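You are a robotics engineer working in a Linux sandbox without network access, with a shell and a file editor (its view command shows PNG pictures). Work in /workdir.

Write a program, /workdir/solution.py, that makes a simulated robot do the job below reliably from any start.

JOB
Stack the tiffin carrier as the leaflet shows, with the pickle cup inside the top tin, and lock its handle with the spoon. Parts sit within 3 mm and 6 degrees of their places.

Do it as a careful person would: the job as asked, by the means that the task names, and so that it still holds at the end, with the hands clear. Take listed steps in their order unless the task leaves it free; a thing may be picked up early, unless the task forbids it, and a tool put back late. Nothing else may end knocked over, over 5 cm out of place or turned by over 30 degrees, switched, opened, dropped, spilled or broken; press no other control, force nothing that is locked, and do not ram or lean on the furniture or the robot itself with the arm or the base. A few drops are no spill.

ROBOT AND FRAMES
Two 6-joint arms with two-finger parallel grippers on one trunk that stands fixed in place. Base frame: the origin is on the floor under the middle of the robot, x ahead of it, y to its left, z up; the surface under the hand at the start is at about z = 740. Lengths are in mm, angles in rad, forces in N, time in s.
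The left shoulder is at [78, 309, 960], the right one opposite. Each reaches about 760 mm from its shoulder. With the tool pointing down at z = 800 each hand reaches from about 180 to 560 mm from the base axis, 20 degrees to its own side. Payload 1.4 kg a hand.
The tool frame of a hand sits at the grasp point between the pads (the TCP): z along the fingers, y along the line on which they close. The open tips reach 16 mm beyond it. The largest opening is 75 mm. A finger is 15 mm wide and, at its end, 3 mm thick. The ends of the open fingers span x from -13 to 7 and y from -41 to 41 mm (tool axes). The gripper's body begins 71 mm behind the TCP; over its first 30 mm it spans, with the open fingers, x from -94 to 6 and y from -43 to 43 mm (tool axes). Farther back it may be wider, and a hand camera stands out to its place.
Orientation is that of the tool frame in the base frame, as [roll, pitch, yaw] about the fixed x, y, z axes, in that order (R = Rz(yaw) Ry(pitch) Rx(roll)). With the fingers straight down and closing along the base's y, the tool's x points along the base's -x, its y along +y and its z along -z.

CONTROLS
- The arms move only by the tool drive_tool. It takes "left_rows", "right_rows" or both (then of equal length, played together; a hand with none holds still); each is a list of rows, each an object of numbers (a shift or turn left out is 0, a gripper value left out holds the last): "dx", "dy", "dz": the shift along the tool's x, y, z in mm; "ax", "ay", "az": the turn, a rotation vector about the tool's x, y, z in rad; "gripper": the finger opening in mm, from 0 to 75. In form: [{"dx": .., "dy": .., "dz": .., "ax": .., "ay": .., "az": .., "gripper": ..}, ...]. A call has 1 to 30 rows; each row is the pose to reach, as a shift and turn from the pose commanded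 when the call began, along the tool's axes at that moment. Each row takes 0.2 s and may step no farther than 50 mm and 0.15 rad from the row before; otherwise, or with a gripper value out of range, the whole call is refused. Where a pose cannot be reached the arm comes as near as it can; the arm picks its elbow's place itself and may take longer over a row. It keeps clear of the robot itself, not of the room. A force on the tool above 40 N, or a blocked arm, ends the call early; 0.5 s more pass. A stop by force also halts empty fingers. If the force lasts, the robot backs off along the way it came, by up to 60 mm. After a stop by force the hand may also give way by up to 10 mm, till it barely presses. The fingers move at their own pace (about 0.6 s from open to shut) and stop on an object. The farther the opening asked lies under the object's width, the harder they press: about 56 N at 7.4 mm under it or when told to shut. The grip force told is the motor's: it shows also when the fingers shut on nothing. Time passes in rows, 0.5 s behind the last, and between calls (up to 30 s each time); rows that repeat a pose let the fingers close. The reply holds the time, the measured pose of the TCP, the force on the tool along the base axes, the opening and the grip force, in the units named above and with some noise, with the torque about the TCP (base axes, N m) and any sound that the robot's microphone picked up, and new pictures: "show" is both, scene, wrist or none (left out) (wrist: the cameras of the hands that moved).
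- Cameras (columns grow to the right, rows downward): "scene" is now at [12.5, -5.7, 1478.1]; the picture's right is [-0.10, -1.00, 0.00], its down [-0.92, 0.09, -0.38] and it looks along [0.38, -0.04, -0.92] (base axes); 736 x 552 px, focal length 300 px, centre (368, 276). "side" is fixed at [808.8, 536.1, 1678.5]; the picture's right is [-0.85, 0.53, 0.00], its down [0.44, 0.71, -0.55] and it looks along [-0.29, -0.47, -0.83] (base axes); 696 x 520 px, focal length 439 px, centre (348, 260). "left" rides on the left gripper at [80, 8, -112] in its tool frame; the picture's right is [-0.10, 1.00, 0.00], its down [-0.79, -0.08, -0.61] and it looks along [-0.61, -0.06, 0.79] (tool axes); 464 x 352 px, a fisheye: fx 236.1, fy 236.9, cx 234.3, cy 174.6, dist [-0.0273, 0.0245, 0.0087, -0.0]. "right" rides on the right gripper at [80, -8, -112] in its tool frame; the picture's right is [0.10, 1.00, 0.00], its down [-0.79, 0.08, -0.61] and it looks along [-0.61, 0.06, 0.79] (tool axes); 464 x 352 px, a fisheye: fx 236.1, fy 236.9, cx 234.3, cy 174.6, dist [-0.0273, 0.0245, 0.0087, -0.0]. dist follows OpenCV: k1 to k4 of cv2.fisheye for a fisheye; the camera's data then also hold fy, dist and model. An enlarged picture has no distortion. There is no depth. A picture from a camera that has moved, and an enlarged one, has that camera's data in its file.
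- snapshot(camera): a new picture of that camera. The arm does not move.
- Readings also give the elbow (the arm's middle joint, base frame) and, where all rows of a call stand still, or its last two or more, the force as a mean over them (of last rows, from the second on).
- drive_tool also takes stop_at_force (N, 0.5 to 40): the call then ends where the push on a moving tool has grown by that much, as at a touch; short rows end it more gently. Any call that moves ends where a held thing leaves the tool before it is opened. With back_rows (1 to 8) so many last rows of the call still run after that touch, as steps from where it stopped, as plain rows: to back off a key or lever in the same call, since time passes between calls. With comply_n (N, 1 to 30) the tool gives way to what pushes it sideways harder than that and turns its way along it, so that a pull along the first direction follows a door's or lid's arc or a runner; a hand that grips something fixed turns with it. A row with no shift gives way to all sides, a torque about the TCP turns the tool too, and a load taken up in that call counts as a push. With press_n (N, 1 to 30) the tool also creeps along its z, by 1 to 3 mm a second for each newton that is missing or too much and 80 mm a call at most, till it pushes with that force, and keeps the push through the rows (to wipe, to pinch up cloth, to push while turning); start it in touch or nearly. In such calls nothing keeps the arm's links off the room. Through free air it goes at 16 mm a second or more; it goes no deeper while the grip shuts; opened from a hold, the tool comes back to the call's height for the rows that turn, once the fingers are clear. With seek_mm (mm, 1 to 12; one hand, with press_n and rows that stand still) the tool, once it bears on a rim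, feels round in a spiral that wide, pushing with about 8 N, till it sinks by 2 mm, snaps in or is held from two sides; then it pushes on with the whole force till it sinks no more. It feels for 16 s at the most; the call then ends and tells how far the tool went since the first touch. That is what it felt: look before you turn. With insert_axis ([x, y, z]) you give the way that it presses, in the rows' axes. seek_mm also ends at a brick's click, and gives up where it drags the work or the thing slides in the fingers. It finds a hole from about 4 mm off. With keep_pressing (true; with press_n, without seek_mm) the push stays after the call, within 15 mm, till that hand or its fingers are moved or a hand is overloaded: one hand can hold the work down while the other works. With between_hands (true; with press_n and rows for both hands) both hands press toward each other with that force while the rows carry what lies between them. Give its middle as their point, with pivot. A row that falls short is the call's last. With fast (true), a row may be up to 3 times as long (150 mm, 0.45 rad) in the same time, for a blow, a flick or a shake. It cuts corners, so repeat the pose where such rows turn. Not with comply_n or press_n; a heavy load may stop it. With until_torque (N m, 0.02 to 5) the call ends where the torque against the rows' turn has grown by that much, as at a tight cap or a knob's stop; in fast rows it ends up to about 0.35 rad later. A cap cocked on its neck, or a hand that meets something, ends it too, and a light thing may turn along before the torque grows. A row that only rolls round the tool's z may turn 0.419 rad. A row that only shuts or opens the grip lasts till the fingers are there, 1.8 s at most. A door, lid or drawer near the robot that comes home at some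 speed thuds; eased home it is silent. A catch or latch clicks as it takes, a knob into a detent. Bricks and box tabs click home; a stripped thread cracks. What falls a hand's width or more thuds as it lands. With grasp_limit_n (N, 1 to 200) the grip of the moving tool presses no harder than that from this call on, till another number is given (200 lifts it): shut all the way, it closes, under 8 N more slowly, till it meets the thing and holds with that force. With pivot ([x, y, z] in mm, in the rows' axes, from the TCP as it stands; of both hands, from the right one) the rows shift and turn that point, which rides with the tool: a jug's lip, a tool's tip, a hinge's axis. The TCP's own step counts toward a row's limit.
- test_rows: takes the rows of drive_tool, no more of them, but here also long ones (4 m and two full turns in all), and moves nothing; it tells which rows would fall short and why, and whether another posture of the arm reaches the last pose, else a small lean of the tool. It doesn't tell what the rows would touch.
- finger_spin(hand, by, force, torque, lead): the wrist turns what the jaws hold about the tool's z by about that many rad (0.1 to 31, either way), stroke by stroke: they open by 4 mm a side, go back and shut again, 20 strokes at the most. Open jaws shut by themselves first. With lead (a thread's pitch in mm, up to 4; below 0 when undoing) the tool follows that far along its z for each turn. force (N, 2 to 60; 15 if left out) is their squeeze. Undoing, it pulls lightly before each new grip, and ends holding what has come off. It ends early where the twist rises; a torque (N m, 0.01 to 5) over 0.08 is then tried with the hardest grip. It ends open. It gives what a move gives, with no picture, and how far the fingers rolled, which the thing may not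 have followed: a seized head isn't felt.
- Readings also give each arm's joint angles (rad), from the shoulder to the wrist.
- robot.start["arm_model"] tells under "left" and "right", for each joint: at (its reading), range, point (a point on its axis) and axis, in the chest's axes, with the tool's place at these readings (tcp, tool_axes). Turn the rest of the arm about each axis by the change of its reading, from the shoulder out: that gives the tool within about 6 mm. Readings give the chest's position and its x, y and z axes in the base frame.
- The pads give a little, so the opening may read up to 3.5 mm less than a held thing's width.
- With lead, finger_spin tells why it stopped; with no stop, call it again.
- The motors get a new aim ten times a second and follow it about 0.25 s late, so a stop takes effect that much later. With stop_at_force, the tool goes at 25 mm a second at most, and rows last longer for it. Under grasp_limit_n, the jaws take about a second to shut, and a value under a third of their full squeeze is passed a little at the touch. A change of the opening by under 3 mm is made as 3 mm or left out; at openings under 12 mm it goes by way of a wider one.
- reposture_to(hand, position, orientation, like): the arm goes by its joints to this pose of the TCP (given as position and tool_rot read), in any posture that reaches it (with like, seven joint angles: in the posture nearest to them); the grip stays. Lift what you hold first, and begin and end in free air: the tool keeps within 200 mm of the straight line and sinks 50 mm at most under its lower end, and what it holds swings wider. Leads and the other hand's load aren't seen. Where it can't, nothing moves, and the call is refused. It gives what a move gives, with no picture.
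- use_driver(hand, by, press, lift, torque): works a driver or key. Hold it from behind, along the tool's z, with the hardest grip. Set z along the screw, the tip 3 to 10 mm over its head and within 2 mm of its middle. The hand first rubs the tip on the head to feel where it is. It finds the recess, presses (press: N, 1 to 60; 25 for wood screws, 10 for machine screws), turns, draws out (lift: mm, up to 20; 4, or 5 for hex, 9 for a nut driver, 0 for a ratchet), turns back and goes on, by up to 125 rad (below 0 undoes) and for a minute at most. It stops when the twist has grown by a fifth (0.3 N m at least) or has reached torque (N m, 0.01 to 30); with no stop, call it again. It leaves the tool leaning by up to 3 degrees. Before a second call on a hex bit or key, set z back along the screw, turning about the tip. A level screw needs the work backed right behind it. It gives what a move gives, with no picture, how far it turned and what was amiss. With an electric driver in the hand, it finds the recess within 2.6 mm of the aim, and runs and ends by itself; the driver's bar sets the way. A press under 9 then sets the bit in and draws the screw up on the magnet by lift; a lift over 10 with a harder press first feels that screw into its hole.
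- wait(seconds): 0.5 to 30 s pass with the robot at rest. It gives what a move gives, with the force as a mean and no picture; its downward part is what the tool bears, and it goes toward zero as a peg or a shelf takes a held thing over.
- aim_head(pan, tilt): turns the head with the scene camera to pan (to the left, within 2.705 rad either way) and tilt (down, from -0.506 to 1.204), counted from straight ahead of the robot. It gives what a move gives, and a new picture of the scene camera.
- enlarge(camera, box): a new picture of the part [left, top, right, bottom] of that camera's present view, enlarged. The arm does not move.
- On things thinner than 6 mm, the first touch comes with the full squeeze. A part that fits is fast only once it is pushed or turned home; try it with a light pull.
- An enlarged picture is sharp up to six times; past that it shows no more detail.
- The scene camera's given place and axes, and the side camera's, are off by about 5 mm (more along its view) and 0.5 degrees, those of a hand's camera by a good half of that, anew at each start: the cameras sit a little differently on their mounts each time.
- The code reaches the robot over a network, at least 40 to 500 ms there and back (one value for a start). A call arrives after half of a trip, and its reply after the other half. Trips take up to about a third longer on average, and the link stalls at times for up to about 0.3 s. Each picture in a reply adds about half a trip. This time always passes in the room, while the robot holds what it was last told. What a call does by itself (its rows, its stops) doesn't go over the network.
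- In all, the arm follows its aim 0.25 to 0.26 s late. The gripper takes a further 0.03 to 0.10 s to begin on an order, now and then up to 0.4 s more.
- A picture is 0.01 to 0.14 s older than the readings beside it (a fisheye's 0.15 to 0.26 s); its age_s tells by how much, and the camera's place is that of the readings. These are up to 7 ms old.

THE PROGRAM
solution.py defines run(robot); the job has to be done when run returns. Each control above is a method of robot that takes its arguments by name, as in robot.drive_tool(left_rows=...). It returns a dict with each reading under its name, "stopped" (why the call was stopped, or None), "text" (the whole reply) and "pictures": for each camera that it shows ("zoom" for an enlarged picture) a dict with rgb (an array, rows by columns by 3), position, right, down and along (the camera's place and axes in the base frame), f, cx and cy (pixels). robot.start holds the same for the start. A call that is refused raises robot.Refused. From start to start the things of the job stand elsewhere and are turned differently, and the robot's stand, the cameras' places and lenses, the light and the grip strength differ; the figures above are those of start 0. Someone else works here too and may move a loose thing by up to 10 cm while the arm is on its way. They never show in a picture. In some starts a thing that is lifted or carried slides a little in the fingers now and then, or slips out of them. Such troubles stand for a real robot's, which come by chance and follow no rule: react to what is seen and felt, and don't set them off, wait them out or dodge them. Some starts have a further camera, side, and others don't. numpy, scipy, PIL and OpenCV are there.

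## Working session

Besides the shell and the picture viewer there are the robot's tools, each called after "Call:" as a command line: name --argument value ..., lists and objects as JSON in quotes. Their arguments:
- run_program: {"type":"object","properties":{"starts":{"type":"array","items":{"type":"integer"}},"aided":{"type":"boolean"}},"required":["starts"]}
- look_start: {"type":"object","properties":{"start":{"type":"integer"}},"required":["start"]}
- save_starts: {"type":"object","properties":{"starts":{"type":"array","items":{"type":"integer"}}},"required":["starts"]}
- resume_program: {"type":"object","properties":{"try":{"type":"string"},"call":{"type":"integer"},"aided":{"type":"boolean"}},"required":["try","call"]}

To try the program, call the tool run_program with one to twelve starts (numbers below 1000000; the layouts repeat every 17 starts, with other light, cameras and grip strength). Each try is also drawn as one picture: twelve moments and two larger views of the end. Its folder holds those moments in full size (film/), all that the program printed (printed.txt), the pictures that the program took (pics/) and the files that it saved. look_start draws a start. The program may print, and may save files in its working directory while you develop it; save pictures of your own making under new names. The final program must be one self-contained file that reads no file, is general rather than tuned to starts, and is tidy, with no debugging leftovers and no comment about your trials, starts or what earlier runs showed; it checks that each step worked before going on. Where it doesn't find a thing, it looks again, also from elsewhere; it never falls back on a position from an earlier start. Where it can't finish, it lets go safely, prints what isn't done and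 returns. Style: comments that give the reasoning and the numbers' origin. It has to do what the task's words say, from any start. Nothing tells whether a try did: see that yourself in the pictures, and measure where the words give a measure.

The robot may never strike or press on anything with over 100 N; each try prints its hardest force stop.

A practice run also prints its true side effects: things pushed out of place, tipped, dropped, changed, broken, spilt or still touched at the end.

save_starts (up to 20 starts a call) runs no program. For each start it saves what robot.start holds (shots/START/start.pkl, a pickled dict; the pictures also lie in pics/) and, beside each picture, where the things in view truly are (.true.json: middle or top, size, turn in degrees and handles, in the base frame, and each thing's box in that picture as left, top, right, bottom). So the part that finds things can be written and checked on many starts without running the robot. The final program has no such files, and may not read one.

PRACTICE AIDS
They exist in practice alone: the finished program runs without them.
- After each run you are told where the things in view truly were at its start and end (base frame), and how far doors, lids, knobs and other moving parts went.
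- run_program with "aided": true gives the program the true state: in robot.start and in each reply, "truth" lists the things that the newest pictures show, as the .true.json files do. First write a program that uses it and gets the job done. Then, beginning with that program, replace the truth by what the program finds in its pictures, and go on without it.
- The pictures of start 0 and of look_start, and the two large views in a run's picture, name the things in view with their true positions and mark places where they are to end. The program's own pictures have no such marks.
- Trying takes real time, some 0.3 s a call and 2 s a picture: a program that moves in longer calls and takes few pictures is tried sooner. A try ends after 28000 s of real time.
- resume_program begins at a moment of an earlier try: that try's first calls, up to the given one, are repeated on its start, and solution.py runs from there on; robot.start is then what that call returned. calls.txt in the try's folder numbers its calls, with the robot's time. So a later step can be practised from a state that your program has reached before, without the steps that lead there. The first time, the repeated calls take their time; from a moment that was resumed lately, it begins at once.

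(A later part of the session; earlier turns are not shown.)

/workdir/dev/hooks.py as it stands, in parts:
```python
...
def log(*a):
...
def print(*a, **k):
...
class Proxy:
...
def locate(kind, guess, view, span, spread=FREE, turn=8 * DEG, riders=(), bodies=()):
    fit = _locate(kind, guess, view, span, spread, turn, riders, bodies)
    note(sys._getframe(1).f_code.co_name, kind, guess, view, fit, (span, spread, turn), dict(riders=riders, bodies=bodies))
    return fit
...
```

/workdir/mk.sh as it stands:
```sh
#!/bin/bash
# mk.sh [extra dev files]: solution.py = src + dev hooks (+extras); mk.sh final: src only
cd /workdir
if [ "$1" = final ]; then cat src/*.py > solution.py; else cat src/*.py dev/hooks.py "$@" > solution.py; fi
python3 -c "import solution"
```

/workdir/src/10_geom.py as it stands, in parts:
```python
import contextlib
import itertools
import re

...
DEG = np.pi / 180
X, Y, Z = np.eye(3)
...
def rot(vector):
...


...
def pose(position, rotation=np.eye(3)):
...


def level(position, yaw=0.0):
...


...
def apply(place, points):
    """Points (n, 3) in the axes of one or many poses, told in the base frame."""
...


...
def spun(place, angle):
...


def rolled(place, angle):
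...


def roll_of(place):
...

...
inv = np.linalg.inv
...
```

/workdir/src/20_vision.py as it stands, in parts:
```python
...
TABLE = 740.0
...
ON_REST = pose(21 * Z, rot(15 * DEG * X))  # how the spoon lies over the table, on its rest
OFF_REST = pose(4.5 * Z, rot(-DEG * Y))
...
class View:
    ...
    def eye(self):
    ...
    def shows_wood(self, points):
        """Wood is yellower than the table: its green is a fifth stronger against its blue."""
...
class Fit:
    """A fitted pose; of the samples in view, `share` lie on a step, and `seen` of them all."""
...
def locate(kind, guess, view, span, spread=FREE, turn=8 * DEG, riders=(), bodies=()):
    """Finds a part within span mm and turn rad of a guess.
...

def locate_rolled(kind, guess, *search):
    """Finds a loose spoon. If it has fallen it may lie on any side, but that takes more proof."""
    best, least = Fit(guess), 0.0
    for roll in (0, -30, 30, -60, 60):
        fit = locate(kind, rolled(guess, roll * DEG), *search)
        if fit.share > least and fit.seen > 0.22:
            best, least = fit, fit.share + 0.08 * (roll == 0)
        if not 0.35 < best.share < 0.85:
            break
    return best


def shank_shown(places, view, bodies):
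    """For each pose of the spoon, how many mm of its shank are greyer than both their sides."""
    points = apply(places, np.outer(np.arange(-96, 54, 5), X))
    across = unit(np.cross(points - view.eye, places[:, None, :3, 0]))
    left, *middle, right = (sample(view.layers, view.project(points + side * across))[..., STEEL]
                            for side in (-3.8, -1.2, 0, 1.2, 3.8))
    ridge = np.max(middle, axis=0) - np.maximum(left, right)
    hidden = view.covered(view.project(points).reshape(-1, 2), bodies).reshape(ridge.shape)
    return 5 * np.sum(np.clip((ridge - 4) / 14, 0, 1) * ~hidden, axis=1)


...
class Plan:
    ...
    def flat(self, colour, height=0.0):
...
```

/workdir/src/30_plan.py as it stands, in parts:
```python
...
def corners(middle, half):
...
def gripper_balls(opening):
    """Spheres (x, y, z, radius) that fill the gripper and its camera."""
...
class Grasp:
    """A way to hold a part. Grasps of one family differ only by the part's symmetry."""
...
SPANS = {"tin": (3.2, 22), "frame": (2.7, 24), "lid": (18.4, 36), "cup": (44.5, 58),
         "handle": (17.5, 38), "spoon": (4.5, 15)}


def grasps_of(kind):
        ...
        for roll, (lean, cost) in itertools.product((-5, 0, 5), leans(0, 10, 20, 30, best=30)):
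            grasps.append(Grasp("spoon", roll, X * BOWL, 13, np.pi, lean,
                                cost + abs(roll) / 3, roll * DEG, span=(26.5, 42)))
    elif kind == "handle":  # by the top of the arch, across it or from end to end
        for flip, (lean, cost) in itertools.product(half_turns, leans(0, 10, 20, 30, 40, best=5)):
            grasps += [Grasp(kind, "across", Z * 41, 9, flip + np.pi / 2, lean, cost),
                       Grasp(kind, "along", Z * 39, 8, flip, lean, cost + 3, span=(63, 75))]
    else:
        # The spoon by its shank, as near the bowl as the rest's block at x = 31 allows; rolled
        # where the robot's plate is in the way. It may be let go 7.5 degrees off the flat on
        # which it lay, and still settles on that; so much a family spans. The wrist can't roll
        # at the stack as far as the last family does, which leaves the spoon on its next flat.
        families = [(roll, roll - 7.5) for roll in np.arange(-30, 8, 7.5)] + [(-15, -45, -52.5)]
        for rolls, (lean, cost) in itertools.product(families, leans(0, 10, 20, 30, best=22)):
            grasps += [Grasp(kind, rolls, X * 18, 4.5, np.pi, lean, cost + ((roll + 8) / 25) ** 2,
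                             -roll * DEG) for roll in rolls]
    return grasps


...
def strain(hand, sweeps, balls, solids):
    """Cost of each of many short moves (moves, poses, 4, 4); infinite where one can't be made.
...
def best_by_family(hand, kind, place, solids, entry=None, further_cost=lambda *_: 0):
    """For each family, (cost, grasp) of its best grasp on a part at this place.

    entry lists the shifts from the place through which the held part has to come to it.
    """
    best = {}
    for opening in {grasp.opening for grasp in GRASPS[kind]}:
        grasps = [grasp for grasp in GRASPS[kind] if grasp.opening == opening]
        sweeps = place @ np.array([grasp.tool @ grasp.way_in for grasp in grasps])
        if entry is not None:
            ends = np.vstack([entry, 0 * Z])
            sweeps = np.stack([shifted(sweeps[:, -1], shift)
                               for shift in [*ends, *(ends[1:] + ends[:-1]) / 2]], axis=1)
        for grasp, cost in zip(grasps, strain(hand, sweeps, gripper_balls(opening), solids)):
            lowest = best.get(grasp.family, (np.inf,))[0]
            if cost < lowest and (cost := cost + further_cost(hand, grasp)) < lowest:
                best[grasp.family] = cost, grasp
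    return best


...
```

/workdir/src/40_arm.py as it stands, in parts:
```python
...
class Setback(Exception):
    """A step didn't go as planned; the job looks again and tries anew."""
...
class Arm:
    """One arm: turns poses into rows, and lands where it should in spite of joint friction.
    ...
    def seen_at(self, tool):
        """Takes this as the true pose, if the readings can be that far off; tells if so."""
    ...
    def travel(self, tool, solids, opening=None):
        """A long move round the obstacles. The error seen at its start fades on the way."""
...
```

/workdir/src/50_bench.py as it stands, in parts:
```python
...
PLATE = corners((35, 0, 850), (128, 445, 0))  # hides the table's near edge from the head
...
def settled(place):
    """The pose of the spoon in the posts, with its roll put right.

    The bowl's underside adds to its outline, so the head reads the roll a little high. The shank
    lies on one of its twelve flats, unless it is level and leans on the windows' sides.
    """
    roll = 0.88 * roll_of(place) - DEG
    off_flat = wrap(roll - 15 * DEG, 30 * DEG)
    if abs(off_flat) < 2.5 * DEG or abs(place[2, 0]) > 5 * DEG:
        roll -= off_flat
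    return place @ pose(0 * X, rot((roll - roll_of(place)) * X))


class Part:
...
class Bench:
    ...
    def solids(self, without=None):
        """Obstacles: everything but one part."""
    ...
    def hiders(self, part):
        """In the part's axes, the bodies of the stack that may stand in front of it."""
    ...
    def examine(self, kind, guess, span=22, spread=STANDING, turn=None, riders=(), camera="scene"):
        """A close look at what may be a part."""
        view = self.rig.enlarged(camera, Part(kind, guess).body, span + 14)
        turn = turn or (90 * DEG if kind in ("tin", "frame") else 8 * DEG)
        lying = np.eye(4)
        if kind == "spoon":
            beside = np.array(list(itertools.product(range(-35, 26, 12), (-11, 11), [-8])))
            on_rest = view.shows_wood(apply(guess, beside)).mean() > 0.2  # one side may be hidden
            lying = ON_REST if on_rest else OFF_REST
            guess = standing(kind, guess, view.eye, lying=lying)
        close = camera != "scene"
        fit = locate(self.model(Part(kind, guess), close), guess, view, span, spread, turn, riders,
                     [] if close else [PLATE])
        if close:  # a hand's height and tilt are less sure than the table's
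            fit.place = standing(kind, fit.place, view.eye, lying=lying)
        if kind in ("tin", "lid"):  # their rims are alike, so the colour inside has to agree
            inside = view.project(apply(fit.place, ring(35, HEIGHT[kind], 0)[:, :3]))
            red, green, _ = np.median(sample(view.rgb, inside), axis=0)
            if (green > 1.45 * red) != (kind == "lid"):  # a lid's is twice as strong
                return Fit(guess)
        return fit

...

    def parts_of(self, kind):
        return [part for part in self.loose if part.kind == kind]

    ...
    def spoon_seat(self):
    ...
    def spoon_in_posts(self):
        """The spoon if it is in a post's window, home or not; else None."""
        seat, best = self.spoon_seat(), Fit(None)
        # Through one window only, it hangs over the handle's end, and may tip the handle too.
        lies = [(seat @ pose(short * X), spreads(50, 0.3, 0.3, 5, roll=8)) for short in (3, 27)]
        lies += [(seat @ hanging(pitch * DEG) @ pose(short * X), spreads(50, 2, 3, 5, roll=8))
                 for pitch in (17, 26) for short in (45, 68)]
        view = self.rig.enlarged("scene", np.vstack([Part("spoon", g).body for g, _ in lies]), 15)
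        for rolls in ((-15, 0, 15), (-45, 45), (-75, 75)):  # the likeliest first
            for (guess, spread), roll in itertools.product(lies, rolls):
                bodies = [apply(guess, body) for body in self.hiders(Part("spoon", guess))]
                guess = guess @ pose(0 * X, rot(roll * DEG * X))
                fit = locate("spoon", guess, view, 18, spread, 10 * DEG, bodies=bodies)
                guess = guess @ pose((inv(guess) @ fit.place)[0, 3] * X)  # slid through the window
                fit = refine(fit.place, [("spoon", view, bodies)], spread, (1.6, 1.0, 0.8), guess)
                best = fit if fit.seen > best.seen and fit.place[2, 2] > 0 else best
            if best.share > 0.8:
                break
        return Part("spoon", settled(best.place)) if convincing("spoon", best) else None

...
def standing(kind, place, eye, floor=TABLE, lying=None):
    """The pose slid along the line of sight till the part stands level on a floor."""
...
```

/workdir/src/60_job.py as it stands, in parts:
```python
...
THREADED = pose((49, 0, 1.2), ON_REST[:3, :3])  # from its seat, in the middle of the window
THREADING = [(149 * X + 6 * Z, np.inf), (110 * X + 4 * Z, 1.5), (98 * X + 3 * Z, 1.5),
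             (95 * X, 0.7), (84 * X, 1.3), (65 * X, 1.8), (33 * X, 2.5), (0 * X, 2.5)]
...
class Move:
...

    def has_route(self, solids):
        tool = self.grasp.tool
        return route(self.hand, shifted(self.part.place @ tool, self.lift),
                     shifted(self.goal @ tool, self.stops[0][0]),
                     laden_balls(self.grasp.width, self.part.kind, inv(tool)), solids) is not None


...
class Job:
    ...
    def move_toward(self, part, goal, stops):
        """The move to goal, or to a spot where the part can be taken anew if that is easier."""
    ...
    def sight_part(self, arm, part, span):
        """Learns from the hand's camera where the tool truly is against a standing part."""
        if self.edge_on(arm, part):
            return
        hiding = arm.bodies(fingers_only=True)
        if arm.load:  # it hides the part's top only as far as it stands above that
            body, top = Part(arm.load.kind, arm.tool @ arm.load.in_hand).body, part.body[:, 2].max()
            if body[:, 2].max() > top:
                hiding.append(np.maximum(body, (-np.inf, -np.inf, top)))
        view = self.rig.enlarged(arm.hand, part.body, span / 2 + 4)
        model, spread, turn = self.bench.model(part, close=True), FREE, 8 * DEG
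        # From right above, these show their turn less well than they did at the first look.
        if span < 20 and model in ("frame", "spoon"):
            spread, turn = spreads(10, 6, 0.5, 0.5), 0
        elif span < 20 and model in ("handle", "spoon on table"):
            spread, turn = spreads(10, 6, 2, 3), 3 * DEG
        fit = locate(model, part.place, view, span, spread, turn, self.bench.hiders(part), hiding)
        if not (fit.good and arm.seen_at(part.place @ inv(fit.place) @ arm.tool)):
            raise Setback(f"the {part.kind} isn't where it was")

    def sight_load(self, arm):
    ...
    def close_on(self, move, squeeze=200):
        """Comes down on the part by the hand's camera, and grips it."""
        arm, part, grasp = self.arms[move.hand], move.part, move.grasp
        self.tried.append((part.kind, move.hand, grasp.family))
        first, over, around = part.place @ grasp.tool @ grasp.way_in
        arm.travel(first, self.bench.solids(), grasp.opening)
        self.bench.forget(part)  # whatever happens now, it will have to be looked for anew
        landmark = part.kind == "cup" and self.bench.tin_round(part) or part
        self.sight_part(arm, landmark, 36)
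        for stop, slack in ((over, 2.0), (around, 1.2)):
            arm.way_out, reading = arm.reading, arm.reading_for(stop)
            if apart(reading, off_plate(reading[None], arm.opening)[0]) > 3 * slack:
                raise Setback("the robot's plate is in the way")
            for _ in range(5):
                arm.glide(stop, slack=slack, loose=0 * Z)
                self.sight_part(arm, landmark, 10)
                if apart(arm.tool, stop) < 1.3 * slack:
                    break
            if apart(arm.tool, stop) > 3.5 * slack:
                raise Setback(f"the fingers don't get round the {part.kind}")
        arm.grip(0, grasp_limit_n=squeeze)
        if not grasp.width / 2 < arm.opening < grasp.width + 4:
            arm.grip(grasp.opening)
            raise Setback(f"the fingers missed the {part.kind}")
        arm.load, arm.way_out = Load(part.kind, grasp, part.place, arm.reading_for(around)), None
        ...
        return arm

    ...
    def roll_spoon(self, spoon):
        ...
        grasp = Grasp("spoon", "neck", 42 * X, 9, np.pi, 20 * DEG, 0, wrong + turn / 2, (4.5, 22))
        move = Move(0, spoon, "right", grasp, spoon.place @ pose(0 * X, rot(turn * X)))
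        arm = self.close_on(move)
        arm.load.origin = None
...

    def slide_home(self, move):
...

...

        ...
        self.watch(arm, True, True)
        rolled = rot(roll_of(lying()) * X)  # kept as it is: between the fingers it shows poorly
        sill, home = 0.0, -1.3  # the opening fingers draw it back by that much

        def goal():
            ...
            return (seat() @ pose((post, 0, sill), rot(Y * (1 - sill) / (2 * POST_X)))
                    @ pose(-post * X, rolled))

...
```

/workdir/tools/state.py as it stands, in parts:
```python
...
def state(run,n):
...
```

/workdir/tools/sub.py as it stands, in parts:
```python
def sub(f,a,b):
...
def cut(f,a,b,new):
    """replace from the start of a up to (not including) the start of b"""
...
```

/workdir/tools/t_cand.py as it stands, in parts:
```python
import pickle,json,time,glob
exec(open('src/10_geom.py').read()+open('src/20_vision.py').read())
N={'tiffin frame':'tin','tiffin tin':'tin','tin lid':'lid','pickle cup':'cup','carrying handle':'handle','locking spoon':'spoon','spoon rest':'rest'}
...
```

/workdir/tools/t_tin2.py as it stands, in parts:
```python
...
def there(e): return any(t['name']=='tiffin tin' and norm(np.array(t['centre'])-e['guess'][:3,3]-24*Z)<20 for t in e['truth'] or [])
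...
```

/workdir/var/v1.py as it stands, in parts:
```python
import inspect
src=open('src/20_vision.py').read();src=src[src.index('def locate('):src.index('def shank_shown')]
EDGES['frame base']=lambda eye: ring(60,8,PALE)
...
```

```bash
cd /workdir; python3 - <<'E'
exec(open('tools/sub.py').read())
cut('src/20_vision.py','def locate_rolled(','def shank_shown(','''def likeliest(fits):
    return max(fits, key=lambda fit: fit.seen)


def locate_rolled(kind, guess, *search):
    """Finds a loose spoon. If it has fallen it may lie on any side, but that takes more proof."""
    fit = locate(kind, guess, *search)
    if not 0.35 < fit.share < 0.85:
        return fit
    other = likeliest(locate(kind, rolled(guess, roll * DEG), *search)
                      for roll in (-60, -30, 30, 60))
    return other if other.seen > fit.seen + 0.08 else fit


''')
sub('src/50_bench.py','return place @ pose(0 * X, rot((roll - roll_of(place)) * X))','return rolled(place, roll - roll_of(place))')
sub('src/50_bench.py','guess = guess @ pose(0 * X, rot(roll * DEG * X))','guess = rolled(guess, roll * DEG)')
sub('src/60_job.py','spoon.place @ pose(0 * X, rot(turn * X))','rolled(spoon.place, turn)')
sub('src/60_job.py','rolled = rot(roll_of(lying()) * X)  # kept','roll = roll_of(lying())  # kept')
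sub('src/60_job.py','@ pose(-post * X, rolled))','@ pose(-post * X, rot(roll * X)))')
cut('src/50_bench.py','        lying = np.eye(4)\n        if kind == "spoon":\n            beside','        if close:  # a hand','''        close, lying = camera != "scene", np.eye(4)
        model = self.model(Part(kind, guess), close)
        search = view, span, spread, turn, riders, [] if close else [PLATE]
        if kind == "spoon":
            beside = np.array(list(itertools.product(range(-35, 26, 12), (-11, 11), [-8])))
            on_rest = view.shows_wood(apply(guess, beside)).mean() > 0.2  # one side may be hidden
            lying = ON_REST if on_rest else OFF_REST
            fit = Fit(guess)
            for end in (0, np.pi):  # with its bowl on edge, its ends look much alike
                if fit.share < 0.8:
                    place = standing(kind, spun(guess, end), view.eye, lying=lying)
                    fit = likeliest([fit, locate_rolled(model, place, *search)])
            fit.place = rolled(fit.place, roll_of(lying) - roll_of(fit.place))  # as grasps expect
        else:
            fit = locate(model, guess, *search)
''')
sub('src/60_job.py','''        fit = locate(model, part.place, view, span, spread, turn, self.bench.hiders(part), hiding)
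        if not (fit.good and arm.seen_at(part.place @ inv(fit.place) @ arm.tool)):
            raise Setback(f"the {part.kind} isn't where it was")
''','''        may_have_fallen = span > 20 and model == "spoon on table"
        fit = (locate_rolled if may_have_fallen else locate)(
            model, part.place, view, span, spread, turn, self.bench.hiders(part), hiding)
        if not (fit.good and arm.seen_at(part.place @ inv(fit.place) @ arm.tool)):
            if not (may_have_fallen and fit.good and fit.share > 0.65):
                raise Setback(f"the {part.kind} isn't where it was")
            part.place = fit.place  # it lies higher, tipped or rolled
''')
sub('src/60_job.py','''        first, over, around = part.place @ grasp.tool @ grasp.way_in
        arm.travel(first, self.bench.solids(), grasp.opening)
''','''        expected = part.place
        arm.travel(expected @ grasp.tool @ grasp.way_in[0], self.bench.solids(), grasp.opening)
''')
sub('src/60_job.py','''        self.sight_part(arm, landmark, 36)
        for stop''','''        self.sight_part(arm, landmark, 36)
        if self.bench.model(part, close=True) == "spoon on table":
            grasp = move.adapt(roll_of(part.place) - roll_of(expected), self.bench.past_block(part))
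        _, over, around = part.place @ grasp.tool @ grasp.way_in
        for stop''')
sub('src/60_job.py','''    def has_route(self, solids):''','''    def adapt(self, roll, slide):
        """Lets the spoon keep an unforeseen roll in the fingers, and slides these along it."""
        self.goal, self.grasp = rolled(self.goal, roll), copy.copy(self.grasp)
        self.grasp.tool = pose(slide * X, rot(-roll * X)) @ self.grasp.tool
        return self.grasp

    def has_route(self, solids):''')
sub('src/10_geom.py','import contextlib\n','import contextlib\nimport copy\n')
sub('src/50_bench.py','''    def parts_of(self, kind):''','''    def past_block(self, spoon):
        """How far toward the bowl the hold has to go, if it has slid over a block of the rest."""
        for rest in self.rest:
            along, across, _ = apply(inv(rest.place) @ spoon.place, SHANK_HOLD * X[None])[0]
            if abs(across) < 28 and 29 < abs(along) < 61:
                return (61 if along > 0 else -27) - along
        return 0.0

    def parts_of(self, kind):''')
sub('src/30_plan.py','''        # The spoon by its shank, as near the bowl as the rest's block at x = 31 allows; rolled
        # where the robot's plate is in the way. It may be let go 7.5 degrees off the flat on
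        # which it lay, and still settles on that; so much a family spans. The wrist can't roll
        # at the stack as far as the last family does, which leaves the spoon on its next flat.
''','''        # The spoon by its shank; rolled where the robot's plate is in the way. It may be let go
        # 7.5 degrees off the flat on which it lay, and still settles on that; so much a family
        # spans. The wrist can't roll at the stack as far as the last family does, which leaves
        # the spoon on its next flat.
''')
sub('src/30_plan.py','''            grasps += [Grasp(kind, rolls, X * 18, 4.5, np.pi, lean, cost + ((roll + 8) / 25) ** 2,
                             -roll * DEG) for roll in rolls]''','''            grasps += [Grasp(kind, rolls, X * SHANK_HOLD, 4.5, np.pi, lean,
                             cost + ((roll + 8) / 25) ** 2, -roll * DEG) for roll in rolls]''')
sub('src/30_plan.py','''         "handle": (17.5, 38), "spoon": (4.5, 15)}
''','''         "handle": (17.5, 38), "spoon": (4.5, 15)}
SHANK_HOLD = 18.0  # as near the spoon's bowl as its rest's block at x = 31 allows
''')
sub('src/30_plan.py','''        for grasp, cost in zip(grasps, strain(hand, sweeps, gripper_balls(opening), solids)):
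''','''        costs = strain(hand, sweeps, gripper_balls(opening), solids)
        # Rolled fingers would bear on the table beside a spoon that lies there.
        tips = apply(sweeps[:, -1], corners((5, 0, 16), (0, opening / 2 + 2, 0)))[..., 2].min(axis=1)
        for grasp, cost in zip(grasps, costs + 2 * np.maximum(TABLE - tips, 0) ** 2):
''')
E
grep -n "def yaw_of" -A3 src/10_geom.py; grep -n "def apply" -A5 src/10_geom.py
cat > exp/e33.py <<'E'

# practice: drop the spoon once (and the handle or the cup), to exercise the recovery
_play = Arm.play
DROPS = []
def _dropping(s, aims, opening=None, **o):
    if not DROPS:
        g = np.random.default_rng(int(abs(sum(s.rig.lenses['scene']['position'])) * 100))
        DROPS.append({('handle', 'cup', 'tin')[int(g.integers(3))]: int(g.integers(4, 12)), 'spoon': int(g.integers(3, 13))})
        log('DROPS', DROPS)
    L = s.load
    if L and opening is None and L.kind in DROPS[0] and L.origin is not None:
        n = DROPS[0][L.kind] - getattr(L, 'rows', 0)
        L.rows = getattr(L, 'rows', 0) + len(aims)
        if n <= len(aims):
            del DROPS[0][L.kind]
            _play(s, aims[:max(n, 1)]); at = (s.tool @ L.in_hand)[:3, 3]
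            _play(s, [s.aim] * 4, L.grasp.opening); _play(s, [s.aim] * 4, 0)
            log('DROPPED', Proxy.n, L.kind, at)
            return 'practice drop of %s from %.0f' % (L.kind, at[2] - TABLE)
    return _play(s, aims, opening, **o)
Arm.play = _dropping
E
sed -i "s/    note(sys._getframe(1).f_code.co_name, kind/    fr = sys._getframe(1)\n    while fr.f_code.co_name in ('<genexpr>', 'likeliest', 'locate_rolled'): fr = fr.f_back\n    note(fr.f_code.co_name, kind/" dev/hooks.py; ./mk.sh exp/e33.py; cat tools/state.py
```

```text
47:def yaw_of(place):
48-    return np.arctan2(place[1, 0], place[0, 0])
49-
50-
42:def apply(place, points):
43-    """Points (n, 3) in the axes of one or many poses, told in the base frame."""
44-    return points @ np.swapaxes(place[..., :3, :3], -1, -2) + place[..., None, :3, 3]
45-
46-
47-def yaw_of(place):
exec(open('/workdir/tools/lib.py').read())
for f in sorted(glob.glob('src/[4-9]*.py')): exec(compile(open(f).read(),f,'exec'))
_h=open('dev/hooks.py').read();exec(_h[_h.index('def thaw'):_h.index('for _n in')])
def state(run,n):
    d=min(glob.glob('runs/%s*'%run),key=len);S=pickle.load(open(d+'/states.pkl','rb'));k=max(k for k in S if k<=n)
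    j=thaw(pickle.loads(S[k]),{})
    C=[l.split() for l in open(d+'/calls.txt')];m=max(int(c[0]) for c in C if c[3]=='snapshot' and int(c[0])<=n)
    j.bench.plan=Plan(View(load(picfile(d,m)),j.rig.head,gains_of(d,'scene')));return j
```

```bash
cd /workdir; sed -i 's/(61 if along > 0 else -27) - along/(61 if along > 0 else -25) - along/' src/50_bench.py; ./mk.sh exp/e33.py; python3 - <<'E'
exec(open('/workdir/tools/state.py').read())
j=state('046_start122',494);b=j.bench
class R:
    pass
sp=Part('spoon',level((250,40,740),-95*DEG)@OFF_REST)
for sp in (sp,Part('spoon',level((250,40,740),-95*DEG)@ON_REST)):
    m=j.move_toward(sp,b.spoon_seat()@THREADED,THREADING);print(m.cost,m.hand,m.grasp.family,m.grasp.cost,b.past_block(sp))
g=m.adapt(.3,5);print(g.tool)
E
```

```text
Traceback (most recent call last):
  File "<stdin>", line 7, in <module>
AttributeError: 'NoneType' object has no attribute 'family'
```

Call:
run_program --starts '[133,134,135,136,137,138,139,140,141,142,143,144]' --aided true

```text
start 133: the program ran to its end; ended at 1076 s after 594 calls; force stops 0; side effects: none; picture: runs/048_start133/film.png
truly, at the start (base frame, mm): tiffin frame middle [543.0, 94.0, 829.0], turned -9.0 degrees; tiffin tin middle [579.0, 292.0, 764.0], turned -77.0 degrees; tin lid middle [420.0, 235.0, 750.0], turned -90.0 degrees; tiffin tin middle [572.0, -114.0, 764.0], turned 43.0 degrees; tin lid middle [405.0, -119.0, 750.0], turned -78.0 degrees; tiffin tin middle [378.0, 465.0, 764.0], turned 109.0 degrees; tin lid middle [546.0, -310.0, 750.0], turned 137.0 degrees; pickle cup middle [400.0, 339.0, 752.0], turned 129.0 degrees; carrying handle middle [407.0, 65.0, 763.0], turned -95.0 degrees; locking spoon middle [294.0, 103.0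, 761.0], turned -90.0 degrees; spoon rest middle [294.0, 109.0, 752.0], turned -90.0 degrees
truly, at the end (base frame, mm): tiffin frame middle [403.0, 0.0, 829.0], turned -93.0 degrees; tiffin tin middle [404.0, 0.0, 862.0], turned -93.0 degrees; tin lid middle [405.0, -1.0, 878.0], turned -83.0 degrees; tiffin tin middle [404.0, -1.0, 815.0], turned 87.0 degrees; tin lid middle [405.0, 0.0, 785.0], turned -151.0 degrees; tiffin tin middle [404.0, 0.0, 769.0], turned -93.0 degrees; tin lid middle [404.0, 0.0, 832.0], turned 144.0 degrees; pickle cup middle [405.0, 0.0, 854.0], turned -63.0 degrees; carrying handle middle [403.0, 0.0, 911.0], turned 86.0 degrees; locking spoon middle [401.0, -20.0, 896.0], turned -93.0 degrees
323 Trying again: the left arm was stopped: practice drop of cup from 57
453 Trying again: the right arm was stopped: practice drop of spoon from 43
lid@27 han@51 fra@80 tin@114 ok lid@152 ok tin@187 ok lid@227 ok tin@262 ok cup@310 cup@330 ok lid@364 ok han@400 ok spo@441 spo@460 spo@520 spo@566 cpu 121

start 134: the program ran to its end; ended at 1220 s after 735 calls; force stops 0; side effects: none; picture: runs/048_start134/film.png
truly, at the start (base frame, mm): tiffin frame middle [504.0, 44.0, 829.0], turned 86.0 degrees; tiffin tin middle [472.0, 220.0, 764.0], turned 95.0 degrees; tin lid middle [227.0, 248.0, 750.0], turned -89.0 degrees; tiffin tin middle [561.0, -105.0, 764.0], turned 2.0 degrees; tin lid middle [313.0, -162.0, 750.0], turned 0.0 degrees; tiffin tin middle [420.0, 388.0, 764.0], turned -32.0 degrees; tin lid middle [542.0, -285.0, 750.0], turned 19.0 degrees; pickle cup middle [292.0, 356.0, 752.0], turned -19.0 degrees; carrying handle middle [349.0, 114.0, 763.0], turned -94.0 degrees; locking spoon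 middle [203.0, 42.0, 761.0], turned -113.0 degrees; spoon rest middle [205.0, 47.0, 752.0], turned -113.0 degrees
truly, at the end (base frame, mm): tiffin frame middle [392.0, -10.0, 829.0], turned 86.0 degrees; tiffin tin middle [393.0, -11.0, 862.0], turned 86.0 degrees; tin lid middle [394.0, -11.0, 878.0], turned -133.0 degrees; tiffin tin middle [393.0, -9.0, 769.0], turned 86.0 degrees; tin lid middle [394.0, -10.0, 785.0], turned -104.0 degrees; tiffin tin middle [393.0, -10.0, 815.0], turned -94.0 degrees; tin lid middle [393.0, -10.0, 832.0], turned 6.0 degrees; pickle cup middle [393.0, -10.0, 854.0], turned 178.0 degrees; carrying handle middle [393.0, -9.0, 911.0], turned -94.0 degrees; locking spoon middle [390.0, -29.0, 896.0], turned -94.0 degrees
142 Trying again: the right arm was stopped: practice drop of tin from 19
294 Trying again: the lid isn't where it was
564 Trying again: the right arm was stopped: practice drop of spoon from 30
han@50 fra@85 tin@124 tin@154 ok lid@204 ok tin@245 ok lid@289 lid@306 ok tin@353 ok cup@397 ok lid@433 ok han@487 ok spo@546 spo@580 spo@619 spo@681 cpu 209

start 135: the program ran to its end; ended at 1297 s after 704 calls; force stops 0; side effects: none; picture: runs/048_start135/film.png
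truly, at the start (base frame, mm): tiffin frame middle [489.0, -29.0, 829.0], turned 58.0 degrees; tiffin tin middle [486.0, 189.0, 764.0], turned -116.0 degrees; tin lid middle [316.0, 144.0, 750.0], turned -75.0 degrees; tiffin tin middle [618.0, -203.0, 764.0], turned 162.0 degrees; tin lid middle [309.0, -177.0, 750.0], turned -88.0 degrees; tiffin tin middle [496.0, 388.0, 764.0], turned 99.0 degrees; tin lid middle [432.0, -349.0, 750.0], turned -159.0 degrees; pickle cup middle [333.0, 308.0, 752.0], turned 14.0 degrees; carrying handle middle [314.0, -22.0, 763.0], turned -104.0 degrees; locking spoon middle [215.0, -43.0, 761.0], turned -92.0 degrees; spoon rest middle [215.0, -38.0, 752.0], turned -92.0 degrees
truly, at the end (base frame, mm): tiffin frame middle [358.0, -4.0, 829.0], turned 90.0 degrees; tiffin tin middle [359.0, -3.0, 862.0], turned 90.0 degrees; tin lid middle [359.0, -4.0, 832.0], turned 14.0 degrees; tiffin tin middle [358.0, -3.0, 769.0], turned -90.0 degrees; tin lid middle [359.0, -3.0, 878.0], turned -130.0 degrees; tiffin tin middle [359.0, -4.0, 815.0], turned -90.0 degrees; tin lid middle [359.0, -3.0, 785.0], turned -108.0 degrees; pickle cup middle [358.0, -5.0, 854.0], turned 15.0 degrees; carrying handle middle [358.0, -3.0, 911.0], turned 90.0 degrees; locking spoon middle [357.0, -25.0, 896.0], turned -90.0 degrees
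28 Trying again: the handle isn't where it was
49 Trying again: the right arm was stopped: practice drop of handle from 23
255 Trying again: the left arm was stopped: stopped in row 6 (left hand): the held thing left the tool; the commanded pose is no
274 Trying again: the right arm was stopped: stopped in row 7 (right hand): the held thing left the tool; the commanded pose is 
534 Trying again: the right arm was stopped: practice drop of spoon from 69
han@25 han@35 han@57 fra@84 tin@127 ok lid@168 ok tin@204 ok lid@245 lid@264 lid@283 ok tin@326 ok cup@368 ok lid@407 ok han@440 han@468 ok spo@522 spo@541 spo@615 spo@677 cpu 153

start 136: the program ran to its end; ended at 1189 s after 660 calls; force stops 0; side effects: none; picture: runs/048_start136/film.png
truly, at the start (base frame, mm): tiffin frame middle [605.0, 5.0, 829.0], turned -32.0 degrees; tiffin tin middle [590.0, 187.0, 764.0], turned -99.0 degrees; tin lid middle [439.0, 205.0, 750.0], turned -80.0 degrees; tiffin tin middle [725.0, -180.0, 764.0], turned -38.0 degrees; tin lid middle [436.0, -238.0, 750.0], turned -95.0 degrees; tiffin tin middle [599.0, 427.0, 764.0], turned 172.0 degrees; tin lid middle [520.0, -423.0, 750.0], turned 80.0 degrees; pickle cup middle [429.0, 440.0, 752.0], turned -163.0 degrees; carrying handle middle [434.0, -26.0, 763.0], turned -111.0 degrees; locking spoon middle [313.0, 73.0, 761.0], turned -101.0 degrees; spoon rest middle [315.0, 78.0, 752.0], turned -101.0 degrees
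truly, at the end (base frame, mm): tiffin frame middle [422.0, 11.0, 829.0], turned -90.0 degrees; tiffin tin middle [423.0, 12.0, 862.0], turned 90.0 degrees; tin lid middle [423.0, 12.0, 785.0], turned -100.0 degrees; tiffin tin middle [423.0, 12.0, 815.0], turned 90.0 degrees; tin lid middle [423.0, 12.0, 878.0], turned -105.0 degrees; tiffin tin middle [423.0, 12.0, 769.0], turned 90.0 degrees; tin lid middle [424.0, 13.0, 832.0], turned 101.0 degrees; pickle cup middle [423.0, 10.0, 854.0], turned 137.0 degrees; carrying handle middle [423.0, 13.0, 911.0], turned -90.0 degrees; locking spoon middle [421.0, -8.0, 896.0], turned -90.0 degrees
123 Trying again: the left arm was stopped: stopped in row 10 (left hand): the held thing left the tool; the commanded pose is n
372 Trying again: the left arm was stopped: practice drop of cup from 24
540 Trying again: the right arm was stopped: practice drop of spoon from 51
han@27 fra@59 tin@92 ok lid@130 ok tin@174 ok lid@228 ok tin@270 tin@304 ok cup@355 cup@379 ok lid@425 ok han@479 ok spo@523 spo@547 spo@608 cpu 134

start 137: the program ran to its end; ended at 1038 s after 597 calls; force stops 0; side effects: none; picture: runs/048_start137/film.png
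truly, at the start (base frame, mm): tiffin frame middle [471.0, 62.0, 829.0], turned 19.0 degrees; tiffin tin middle [494.0, 285.0, 764.0], turned -44.0 degrees; tin lid middle [318.0, 217.0, 750.0], turned -90.0 degrees; tiffin tin middle [563.0, -114.0, 764.0], turned -89.0 degrees; tin lid middle [279.0, -187.0, 750.0], turned -120.0 degrees; tiffin tin middle [476.0, 460.0, 764.0], turned -176.0 degrees; tin lid middle [561.0, -388.0, 750.0], turned -158.0 degrees; pickle cup middle [251.0, 406.0, 752.0], turned 146.0 degrees; carrying handle middle [336.0, 70.0, 763.0], turned -99.0 degrees; locking spoon middle [207.0, 123.0, 761.0], turned -98.0 degrees; spoon rest middle [208.0, 129.0, 752.0], turned -98.0 degrees
truly, at the end (base frame, mm): tiffin frame middle [342.0, -4.0, 829.0], turned 88.0 degrees; tiffin tin middle [342.0, -5.0, 815.0], turned -92.0 degrees; tin lid middle [342.0, -5.0, 878.0], turned -63.0 degrees; tiffin tin middle [343.0, -5.0, 862.0], turned -93.0 degrees; tin lid middle [343.0, -5.0, 785.0], turned 138.0 degrees; tiffin tin middle [343.0, -5.0, 769.0], turned 88.0 degrees; tin lid middle [343.0, -5.0, 832.0], turned -61.0 degrees; pickle cup middle [342.0, -5.0, 854.0], turned 120.0 degrees; carrying handle middle [343.0, -5.0, 911.0], turned 88.0 degrees; locking spoon middle [340.0, -22.0, 896.0], turned -92.0 degrees; spoon rest middle [206.0, 129.0, 752.0], turned -100.0 degrees
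82 Trying again: the frame isn't seen in the hand
143 Trying again: the left arm was stopped: practice drop of tin from 65
478 Trying again: the right arm was stopped: practice drop of spoon from 28
han@27 fra@54 fra@97 tin@131 tin@151 ok lid@191 ok tin@226 ok lid@268 ok tin@307 ok cup@357 ok lid@385 ok han@423 ok spo@466 spo@491 spo@551 cpu 128

start 138: the program ran to its end; ended at 1281 s after 676 calls; force stops 0; side effects: none; picture: runs/048_start138/film.png
truly, at the start (base frame, mm): tiffin frame middle [471.0, 187.0, 829.0], turned 94.0 degrees; tiffin tin middle [488.0, 340.0, 764.0], turned -166.0 degrees; tin lid middle [285.0, 404.0, 750.0], turned -176.0 degrees; tiffin tin middle [490.0, -44.0, 764.0], turned 91.0 degrees; tin lid middle [317.0, -123.0, 750.0], turned 77.0 degrees; tiffin tin middle [351.0, 601.0, 764.0], turned -117.0 degrees; tin lid middle [477.0, -307.0, 750.0], turned -63.0 degrees; pickle cup middle [479.0, 509.0, 752.0], turned -89.0 degrees; carrying handle middle [334.0, 115.0, 763.0], turned -89.0 degrees; locking spoon middle [261.0, 136.0, 761.0], turned -90.0 degrees; spoon rest middle [262.0, 141.0, 752.0], turned -90.0 degrees
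truly, at the end (base frame, mm): tiffin frame middle [387.0, -1.0, 829.0], turned 88.0 degrees; tiffin tin middle [388.0, -2.0, 862.0], turned 88.0 degrees; tin lid middle [387.0, -2.0, 878.0], turned 43.0 degrees; tiffin tin middle [388.0, -1.0, 815.0], turned 88.0 degrees; tin lid middle [389.0, -2.0, 832.0], turned 125.0 degrees; tiffin tin middle [388.0, -2.0, 769.0], turned 88.0 degrees; tin lid middle [388.0, -2.0, 785.0], turned -65.0 degrees; pickle cup middle [388.0, -1.0, 854.0], turned 136.0 degrees; carrying handle middle [387.0, -1.0, 911.0], turned 87.0 degrees; locking spoon middle [385.0, -20.0, 896.0], turned -93.0 degrees; spoon rest middle [261.0, 141.0, 752.0], turned -90.0 degrees
338 Trying again: the left arm was stopped: practice drop of cup from 27
509 Trying again: the right arm was stopped: practice drop of spoon from 83
tin@24 han@58 fra@86 tin@114 ok lid@159 ok tin@197 ok lid@233 ok tin@280 ok cup@320 cup@345 ok lid@385 ok han@422 han@450 ok spo@495 spo@516 spo@586 spo@651 cpu 139

start 139: the program ran to its end; ended at 1185 s after 642 calls; force stops 0; side effects: none; picture: runs/048_start139/film.png
truly, at the start (base frame, mm): tiffin frame middle [517.0, 80.0, 829.0], turned 7.0 degrees; tiffin tin middle [523.0, 293.0, 764.0], turned -115.0 degrees; tin lid middle [345.0, 227.0, 750.0], turned 165.0 degrees; tiffin tin middle [655.0, -92.0, 764.0], turned 170.0 degrees; tin lid middle [423.0, -92.0, 750.0], turned 45.0 degrees; tiffin tin middle [466.0, 494.0, 764.0], turned 69.0 degrees; tin lid middle [422.0, -283.0, 750.0], turned 75.0 degrees; pickle cup middle [293.0, 452.0, 752.0], turned -162.0 degrees; carrying handle middle [335.0, 70.0, 763.0], turned -90.0 degrees; locking spoon middle [244.0, 38.0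, 761.0], turned -95.0 degrees; spoon rest middle [245.0, 43.0, 752.0], turned -95.0 degrees
truly, at the end (base frame, mm): tiffin frame middle [371.0, 0.0, 829.0], turned 85.0 degrees; tiffin tin middle [371.0, 0.0, 815.0], turned 85.0 degrees; tin lid middle [370.0, 0.0, 878.0], turned -170.0 degrees; tiffin tin middle [371.0, 0.0, 862.0], turned -96.0 degrees; tin lid middle [371.0, -1.0, 832.0], turned -170.0 degrees; tiffin tin middle [372.0, 0.0, 769.0], turned -95.0 degrees; tin lid middle [372.0, 0.0, 785.0], turned 120.0 degrees; pickle cup middle [371.0, 1.0, 854.0], turned 161.0 degrees; carrying handle middle [371.0, 2.0, 911.0], turned -95.0 degrees; locking spoon middle [368.0, -19.0, 896.0], turned -95.0 degrees
131 Trying again: the left arm was stopped: practice drop of tin from 18
486 Trying again: the right arm was stopped: practice drop of spoon from 56
lid@27 han@54 fra@82 tin@117 tin@139 ok lid@183 ok tin@219 ok lid@268 ok tin@304 ok cup@346 ok lid@386 ok han@427 ok spo@474 spo@493 spo@567 spo@617 cpu 120

start 140: the program ran to its end; ended at 1124 s after 642 calls; force stops 0; side effects: none; picture: runs/048_start140/film.png
truly, at the start (base frame, mm): tiffin frame middle [403.0, -30.0, 829.0], turned -91.0 degrees; tiffin tin middle [526.0, 140.0, 764.0], turned -22.0 degrees; tin lid middle [299.0, 211.0, 750.0], turned 63.0 degrees; tiffin tin middle [464.0, -195.0, 764.0], turned 39.0 degrees; tin lid middle [240.0, -286.0, 750.0], turned -7.0 degrees; tiffin tin middle [422.0, 417.0, 764.0], turned -93.0 degrees; tin lid middle [437.0, -481.0, 750.0], turned 137.0 degrees; pickle cup middle [516.0, 279.0, 752.0], turned -77.0 degrees; carrying handle middle [274.0, -59.0, 763.0], turned -86.0 degrees; locking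 spoon middle [198.0, -99.0, 761.0], turned -88.0 degrees; spoon rest middle [198.0, -94.0, 752.0], turned -88.0 degrees
truly, at the end (base frame, mm): tiffin frame middle [349.0, 1.0, 829.0], turned -89.0 degrees; tiffin tin middle [351.0, 0.0, 815.0], turned -89.0 degrees; tin lid middle [350.0, 0.0, 832.0], turned 64.0 degrees; tiffin tin middle [349.0, 0.0, 862.0], turned 91.0 degrees; tin lid middle [349.0, 0.0, 878.0], turned -37.0 degrees; tiffin tin middle [350.0, 1.0, 769.0], turned 91.0 degrees; tin lid middle [350.0, 1.0, 785.0], turned 178.0 degrees; pickle cup middle [349.0, 1.0, 854.0], turned -148.0 degrees; carrying handle middle [350.0, 2.0, 911.0], turned 91.0 degrees; locking spoon middle [349.0, -18.0, 896.0], turned -89.0 degrees; spoon rest middle [198.0, -94.0, 752.0], turned -88.0 degrees
43 Trying again: the right arm was stopped: practice drop of handle from 60
434 Trying again: the right arm was stopped: practice drop of spoon from 50
540 Trying again: the spoon doesn't line up with its place
han@24 han@51 fra@80 tin@109 ok lid@152 ok tin@193 ok lid@232 ok tin@268 ok cup@306 ok lid@338 ok han@373 ok spo@419 spo@441 spo@497 spo@546 spo@603 cpu 127

start 141: the program ran to its end; ended at 1344 s after 682 calls; force stops 0; side effects: none; picture: runs/048_start141/film.png
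truly, at the start (base frame, mm): tiffin frame middle [522.0, 108.0, 829.0], turned -101.0 degrees; tiffin tin middle [587.0, 333.0, 764.0], turned 153.0 degrees; tin lid middle [420.0, 285.0, 750.0], turned -90.0 degrees; tiffin tin middle [684.0, -93.0, 764.0], turned 90.0 degrees; tin lid middle [485.0, -57.0, 750.0], turned -151.0 degrees; tiffin tin middle [566.0, 505.0, 764.0], turned -86.0 degrees; tin lid middle [401.0, -255.0, 750.0], turned 44.0 degrees; pickle cup middle [317.0, 375.0, 752.0], turned 167.0 degrees; carrying handle middle [392.0, 121.0, 763.0], turned 81.0 degrees; locking spoon middle [292.0, 59.0, 761.0], turned -93.0 degrees; spoon rest middle [293.0, 64.0, 752.0], turned -93.0 degrees
truly, at the end (base frame, mm): tiffin frame middle [407.0, 5.0, 829.0], turned -93.0 degrees; tiffin tin middle [408.0, 4.0, 815.0], turned 87.0 degrees; tin lid middle [408.0, 4.0, 832.0], turned -34.0 degrees; tiffin tin middle [408.0, 5.0, 862.0], turned 87.0 degrees; tin lid middle [408.0, 4.0, 878.0], turned -115.0 degrees; tiffin tin middle [408.0, 5.0, 769.0], turned 87.0 degrees; tin lid middle [408.0, 4.0, 785.0], turned 91.0 degrees; pickle cup middle [408.0, 4.0, 854.0], turned 145.0 degrees; carrying handle middle [407.0, 6.0, 911.0], turned 87.0 degrees; locking spoon middle [405.0, -15.0, 896.0], turned -94.0 degrees
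73 Trying again: the right arm was stopped: practice drop of handle from 34
502 Trying again: the right arm was stopped: practice drop of spoon from 50
lid@24 han@54 han@81 fra@115 tin@148 ok lid@187 ok tin@222 ok lid@259 ok tin@298 tin@326 ok cup@368 ok lid@403 ok han@442 ok spo@487 spo@509 spo@572 spo@626 spo@655 cpu 159

start 142: the program ran to its end; ended at 1490 s after 815 calls; force stops 0; side effects: none; picture: runs/048_start142/film.png
truly, at the start (base frame, mm): tiffin frame middle [423.0, -32.0, 829.0], turned 78.0 degrees; tiffin tin middle [474.0, 192.0, 764.0], turned -100.0 degrees; tin lid middle [333.0, 181.0, 750.0], turned -94.0 degrees; tiffin tin middle [544.0, -266.0, 764.0], turned 83.0 degrees; tin lid middle [401.0, -226.0, 750.0], turned -80.0 degrees; tiffin tin middle [432.0, 379.0, 764.0], turned -48.0 degrees; tin lid middle [348.0, -405.0, 750.0], turned -61.0 degrees; pickle cup middle [570.0, -124.0, 752.0], turned 121.0 degrees; carrying handle middle [295.0, -47.0, 763.0], turned -98.0 degrees; locking spoon middle [196.0, 1.0, 761.0], turned -105.0 degrees; spoon rest middle [198.0, 6.0, 752.0], turned -105.0 degrees
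truly, at the end (base frame, mm): tiffin frame middle [370.0, -31.0, 829.0], turned 86.0 degrees; tiffin tin middle [372.0, -30.0, 862.0], turned -93.0 degrees; tin lid middle [372.0, -30.0, 878.0], turned -108.0 degrees; tiffin tin middle [371.0, -31.0, 769.0], turned -94.0 degrees; tin lid middle [372.0, -30.0, 785.0], turned -104.0 degrees; tiffin tin middle [372.0, -31.0, 815.0], turned -94.0 degrees; tin lid middle [372.0, -31.0, 832.0], turned 105.0 degrees; pickle cup middle [372.0, -30.0, 854.0], turned 168.0 degrees; carrying handle middle [371.0, -30.0, 911.0], turned 87.0 degrees; locking spoon middle [368.0, -50.0, 896.0], turned -94.0 degrees
105 Trying again: the right arm was stopped: practice drop of tin from 19
522 Trying again: the right arm was stopped: practice drop of spoon from 49
575 Trying again: the spoon isn't seen in the hand
580 Trying again: the spoon isn't seen in the hand
582 Trying again: the spoon isn't seen in the hand
639 Trying again: the spoon isn't seen in the hand
644 Trying again: the spoon isn't seen in the hand
646 Trying again: the spoon isn't seen in the hand
han@25 fra@60 tin@92 tin@113 ok lid@160 ok tin@196 ok lid@241 ok tin@278 tin@306 ok cup@344 NO cup@384 ok lid@408 ok han@444 han@469 ok spo@510 spo@529 spo@597 spo@662 spo@713 spo@776 cpu 207

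start 143: the program ran to its end; ended at 1022 s after 577 calls; force stops 0; side effects: none; picture: runs/048_start143/film.png
truly, at the start (base frame, mm): tiffin frame middle [567.0, 101.0, 829.0], turned -84.0 degrees; tiffin tin middle [529.0, 279.0, 764.0], turned -52.0 degrees; tin lid middle [334.0, 223.0, 750.0], turned -98.0 degrees; tiffin tin middle [556.0, -68.0, 764.0], turned 23.0 degrees; tin lid middle [313.0, -231.0, 750.0], turned -114.0 degrees; tiffin tin middle [514.0, 496.0, 764.0], turned 77.0 degrees; tin lid middle [554.0, -297.0, 750.0], turned 24.0 degrees; pickle cup middle [311.0, 400.0, 752.0], turned 30.0 degrees; carrying handle middle [413.0, 97.0, 763.0], turned -178.0 degrees; locking spoon middle [293.0, 0.0, 761.0], turned -80.0 degrees; spoon rest middle [293.0, 5.0, 752.0], turned -80.0 degrees
truly, at the end (base frame, mm): tiffin frame middle [407.0, 4.0, 829.0], turned -90.0 degrees; tiffin tin middle [408.0, 5.0, 862.0], turned -90.0 degrees; tin lid middle [407.0, 3.0, 785.0], turned -159.0 degrees; tiffin tin middle [407.0, 3.0, 769.0], turned 90.0 degrees; tin lid middle [408.0, 5.0, 878.0], turned -144.0 degrees; tiffin tin middle [408.0, 4.0, 815.0], turned -90.0 degrees; tin lid middle [409.0, 4.0, 832.0], turned 24.0 degrees; pickle cup middle [408.0, 5.0, 854.0], turned -147.0 degrees; carrying handle middle [407.0, 6.0, 911.0], turned 90.0 degrees; locking spoon middle [406.0, -15.0, 896.0], turned -91.0 degrees
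131 Trying again: the right arm was stopped: stopped in row 6 (right hand): the held thing left the tool; the commanded pose is 
313 Trying again: the left arm was stopped: practice drop of cup from 33
458 Trying again: the right arm was stopped: practice drop of spoon from 51
han@24 fra@63 tin@97 ok lid@138 ok tin@176 ok lid@214 ok tin@253 ok cup@297 cup@320 ok lid@365 ok han@405 ok spo@443 spo@465 spo@528 cpu 121

start 144: the program ran to its end; ended at 1228 s after 646 calls; force stops 0; side effects: none; picture: runs/048_start144/film.png
truly, at the start (base frame, mm): tiffin frame middle [434.0, 162.0, 829.0], turned 177.0 degrees; tiffin tin middle [532.0, 370.0, 764.0], turned -74.0 degrees; tin lid middle [354.0, 348.0, 750.0], turned 49.0 degrees; tiffin tin middle [540.0, -25.0, 764.0], turned 90.0 degrees; tin lid middle [305.0, 3.0, 750.0], turned -83.0 degrees; tiffin tin middle [513.0, 593.0, 764.0], turned 115.0 degrees; tin lid middle [466.0, -208.0, 750.0], turned 125.0 degrees; pickle cup middle [342.0, 532.0, 752.0], turned -148.0 degrees; carrying handle middle [285.0, 165.0, 763.0], turned -116.0 degrees; locking spoon middle [181.0, 210.0, 761.0], turned -90.0 degrees; spoon rest middle [181.0, 215.0, 752.0], turned -90.0 degrees
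truly, at the end (base frame, mm): tiffin frame middle [351.0, 0.0, 829.0], turned 86.0 degrees; tiffin tin middle [352.0, -1.0, 815.0], turned 86.0 degrees; tin lid middle [351.0, -2.0, 878.0], turned 45.0 degrees; tiffin tin middle [351.0, -1.0, 862.0], turned 86.0 degrees; tin lid middle [351.0, -1.0, 832.0], turned -95.0 degrees; tiffin tin middle [352.0, 0.0, 769.0], turned -94.0 degrees; tin lid middle [352.0, 0.0, 785.0], turned 122.0 degrees; pickle cup middle [351.0, -1.0, 854.0], turned 19.0 degrees; carrying handle middle [351.0, 0.0, 912.0], turned -94.0 degrees; locking spoon middle [178.0, 209.0, 761.0], turned -91.0 degrees; spoon rest middle [179.0, 215.0, 752.0], turned -91.0 degrees
89 Trying again: the frame isn't where it was
384 Trying again: the left arm was stopped: practice drop of cup from 33
567 Trying again: the right arm was stopped: practice drop of spoon from 28
599 Trying again: the right arm was stopped: out of reach
638 Trying again: the right arm was stopped: out of reach
641 Trying again: no free way for the right arm
642 Trying again: no free way for the right arm
643 Trying again: the right arm was stopped: out of reach
646 Not done, as the right arm was stopped: out of reach. Still to go on: spoon.
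lid@53 fra@86 fra@102 tin@140 ok lid@192 ok tin@236 ok lid@284 ok tin@325 ok cup@368 cup@395 ok lid@447 ok han@491 ok spo@545 spo@583 spo@616 cpu 231
```

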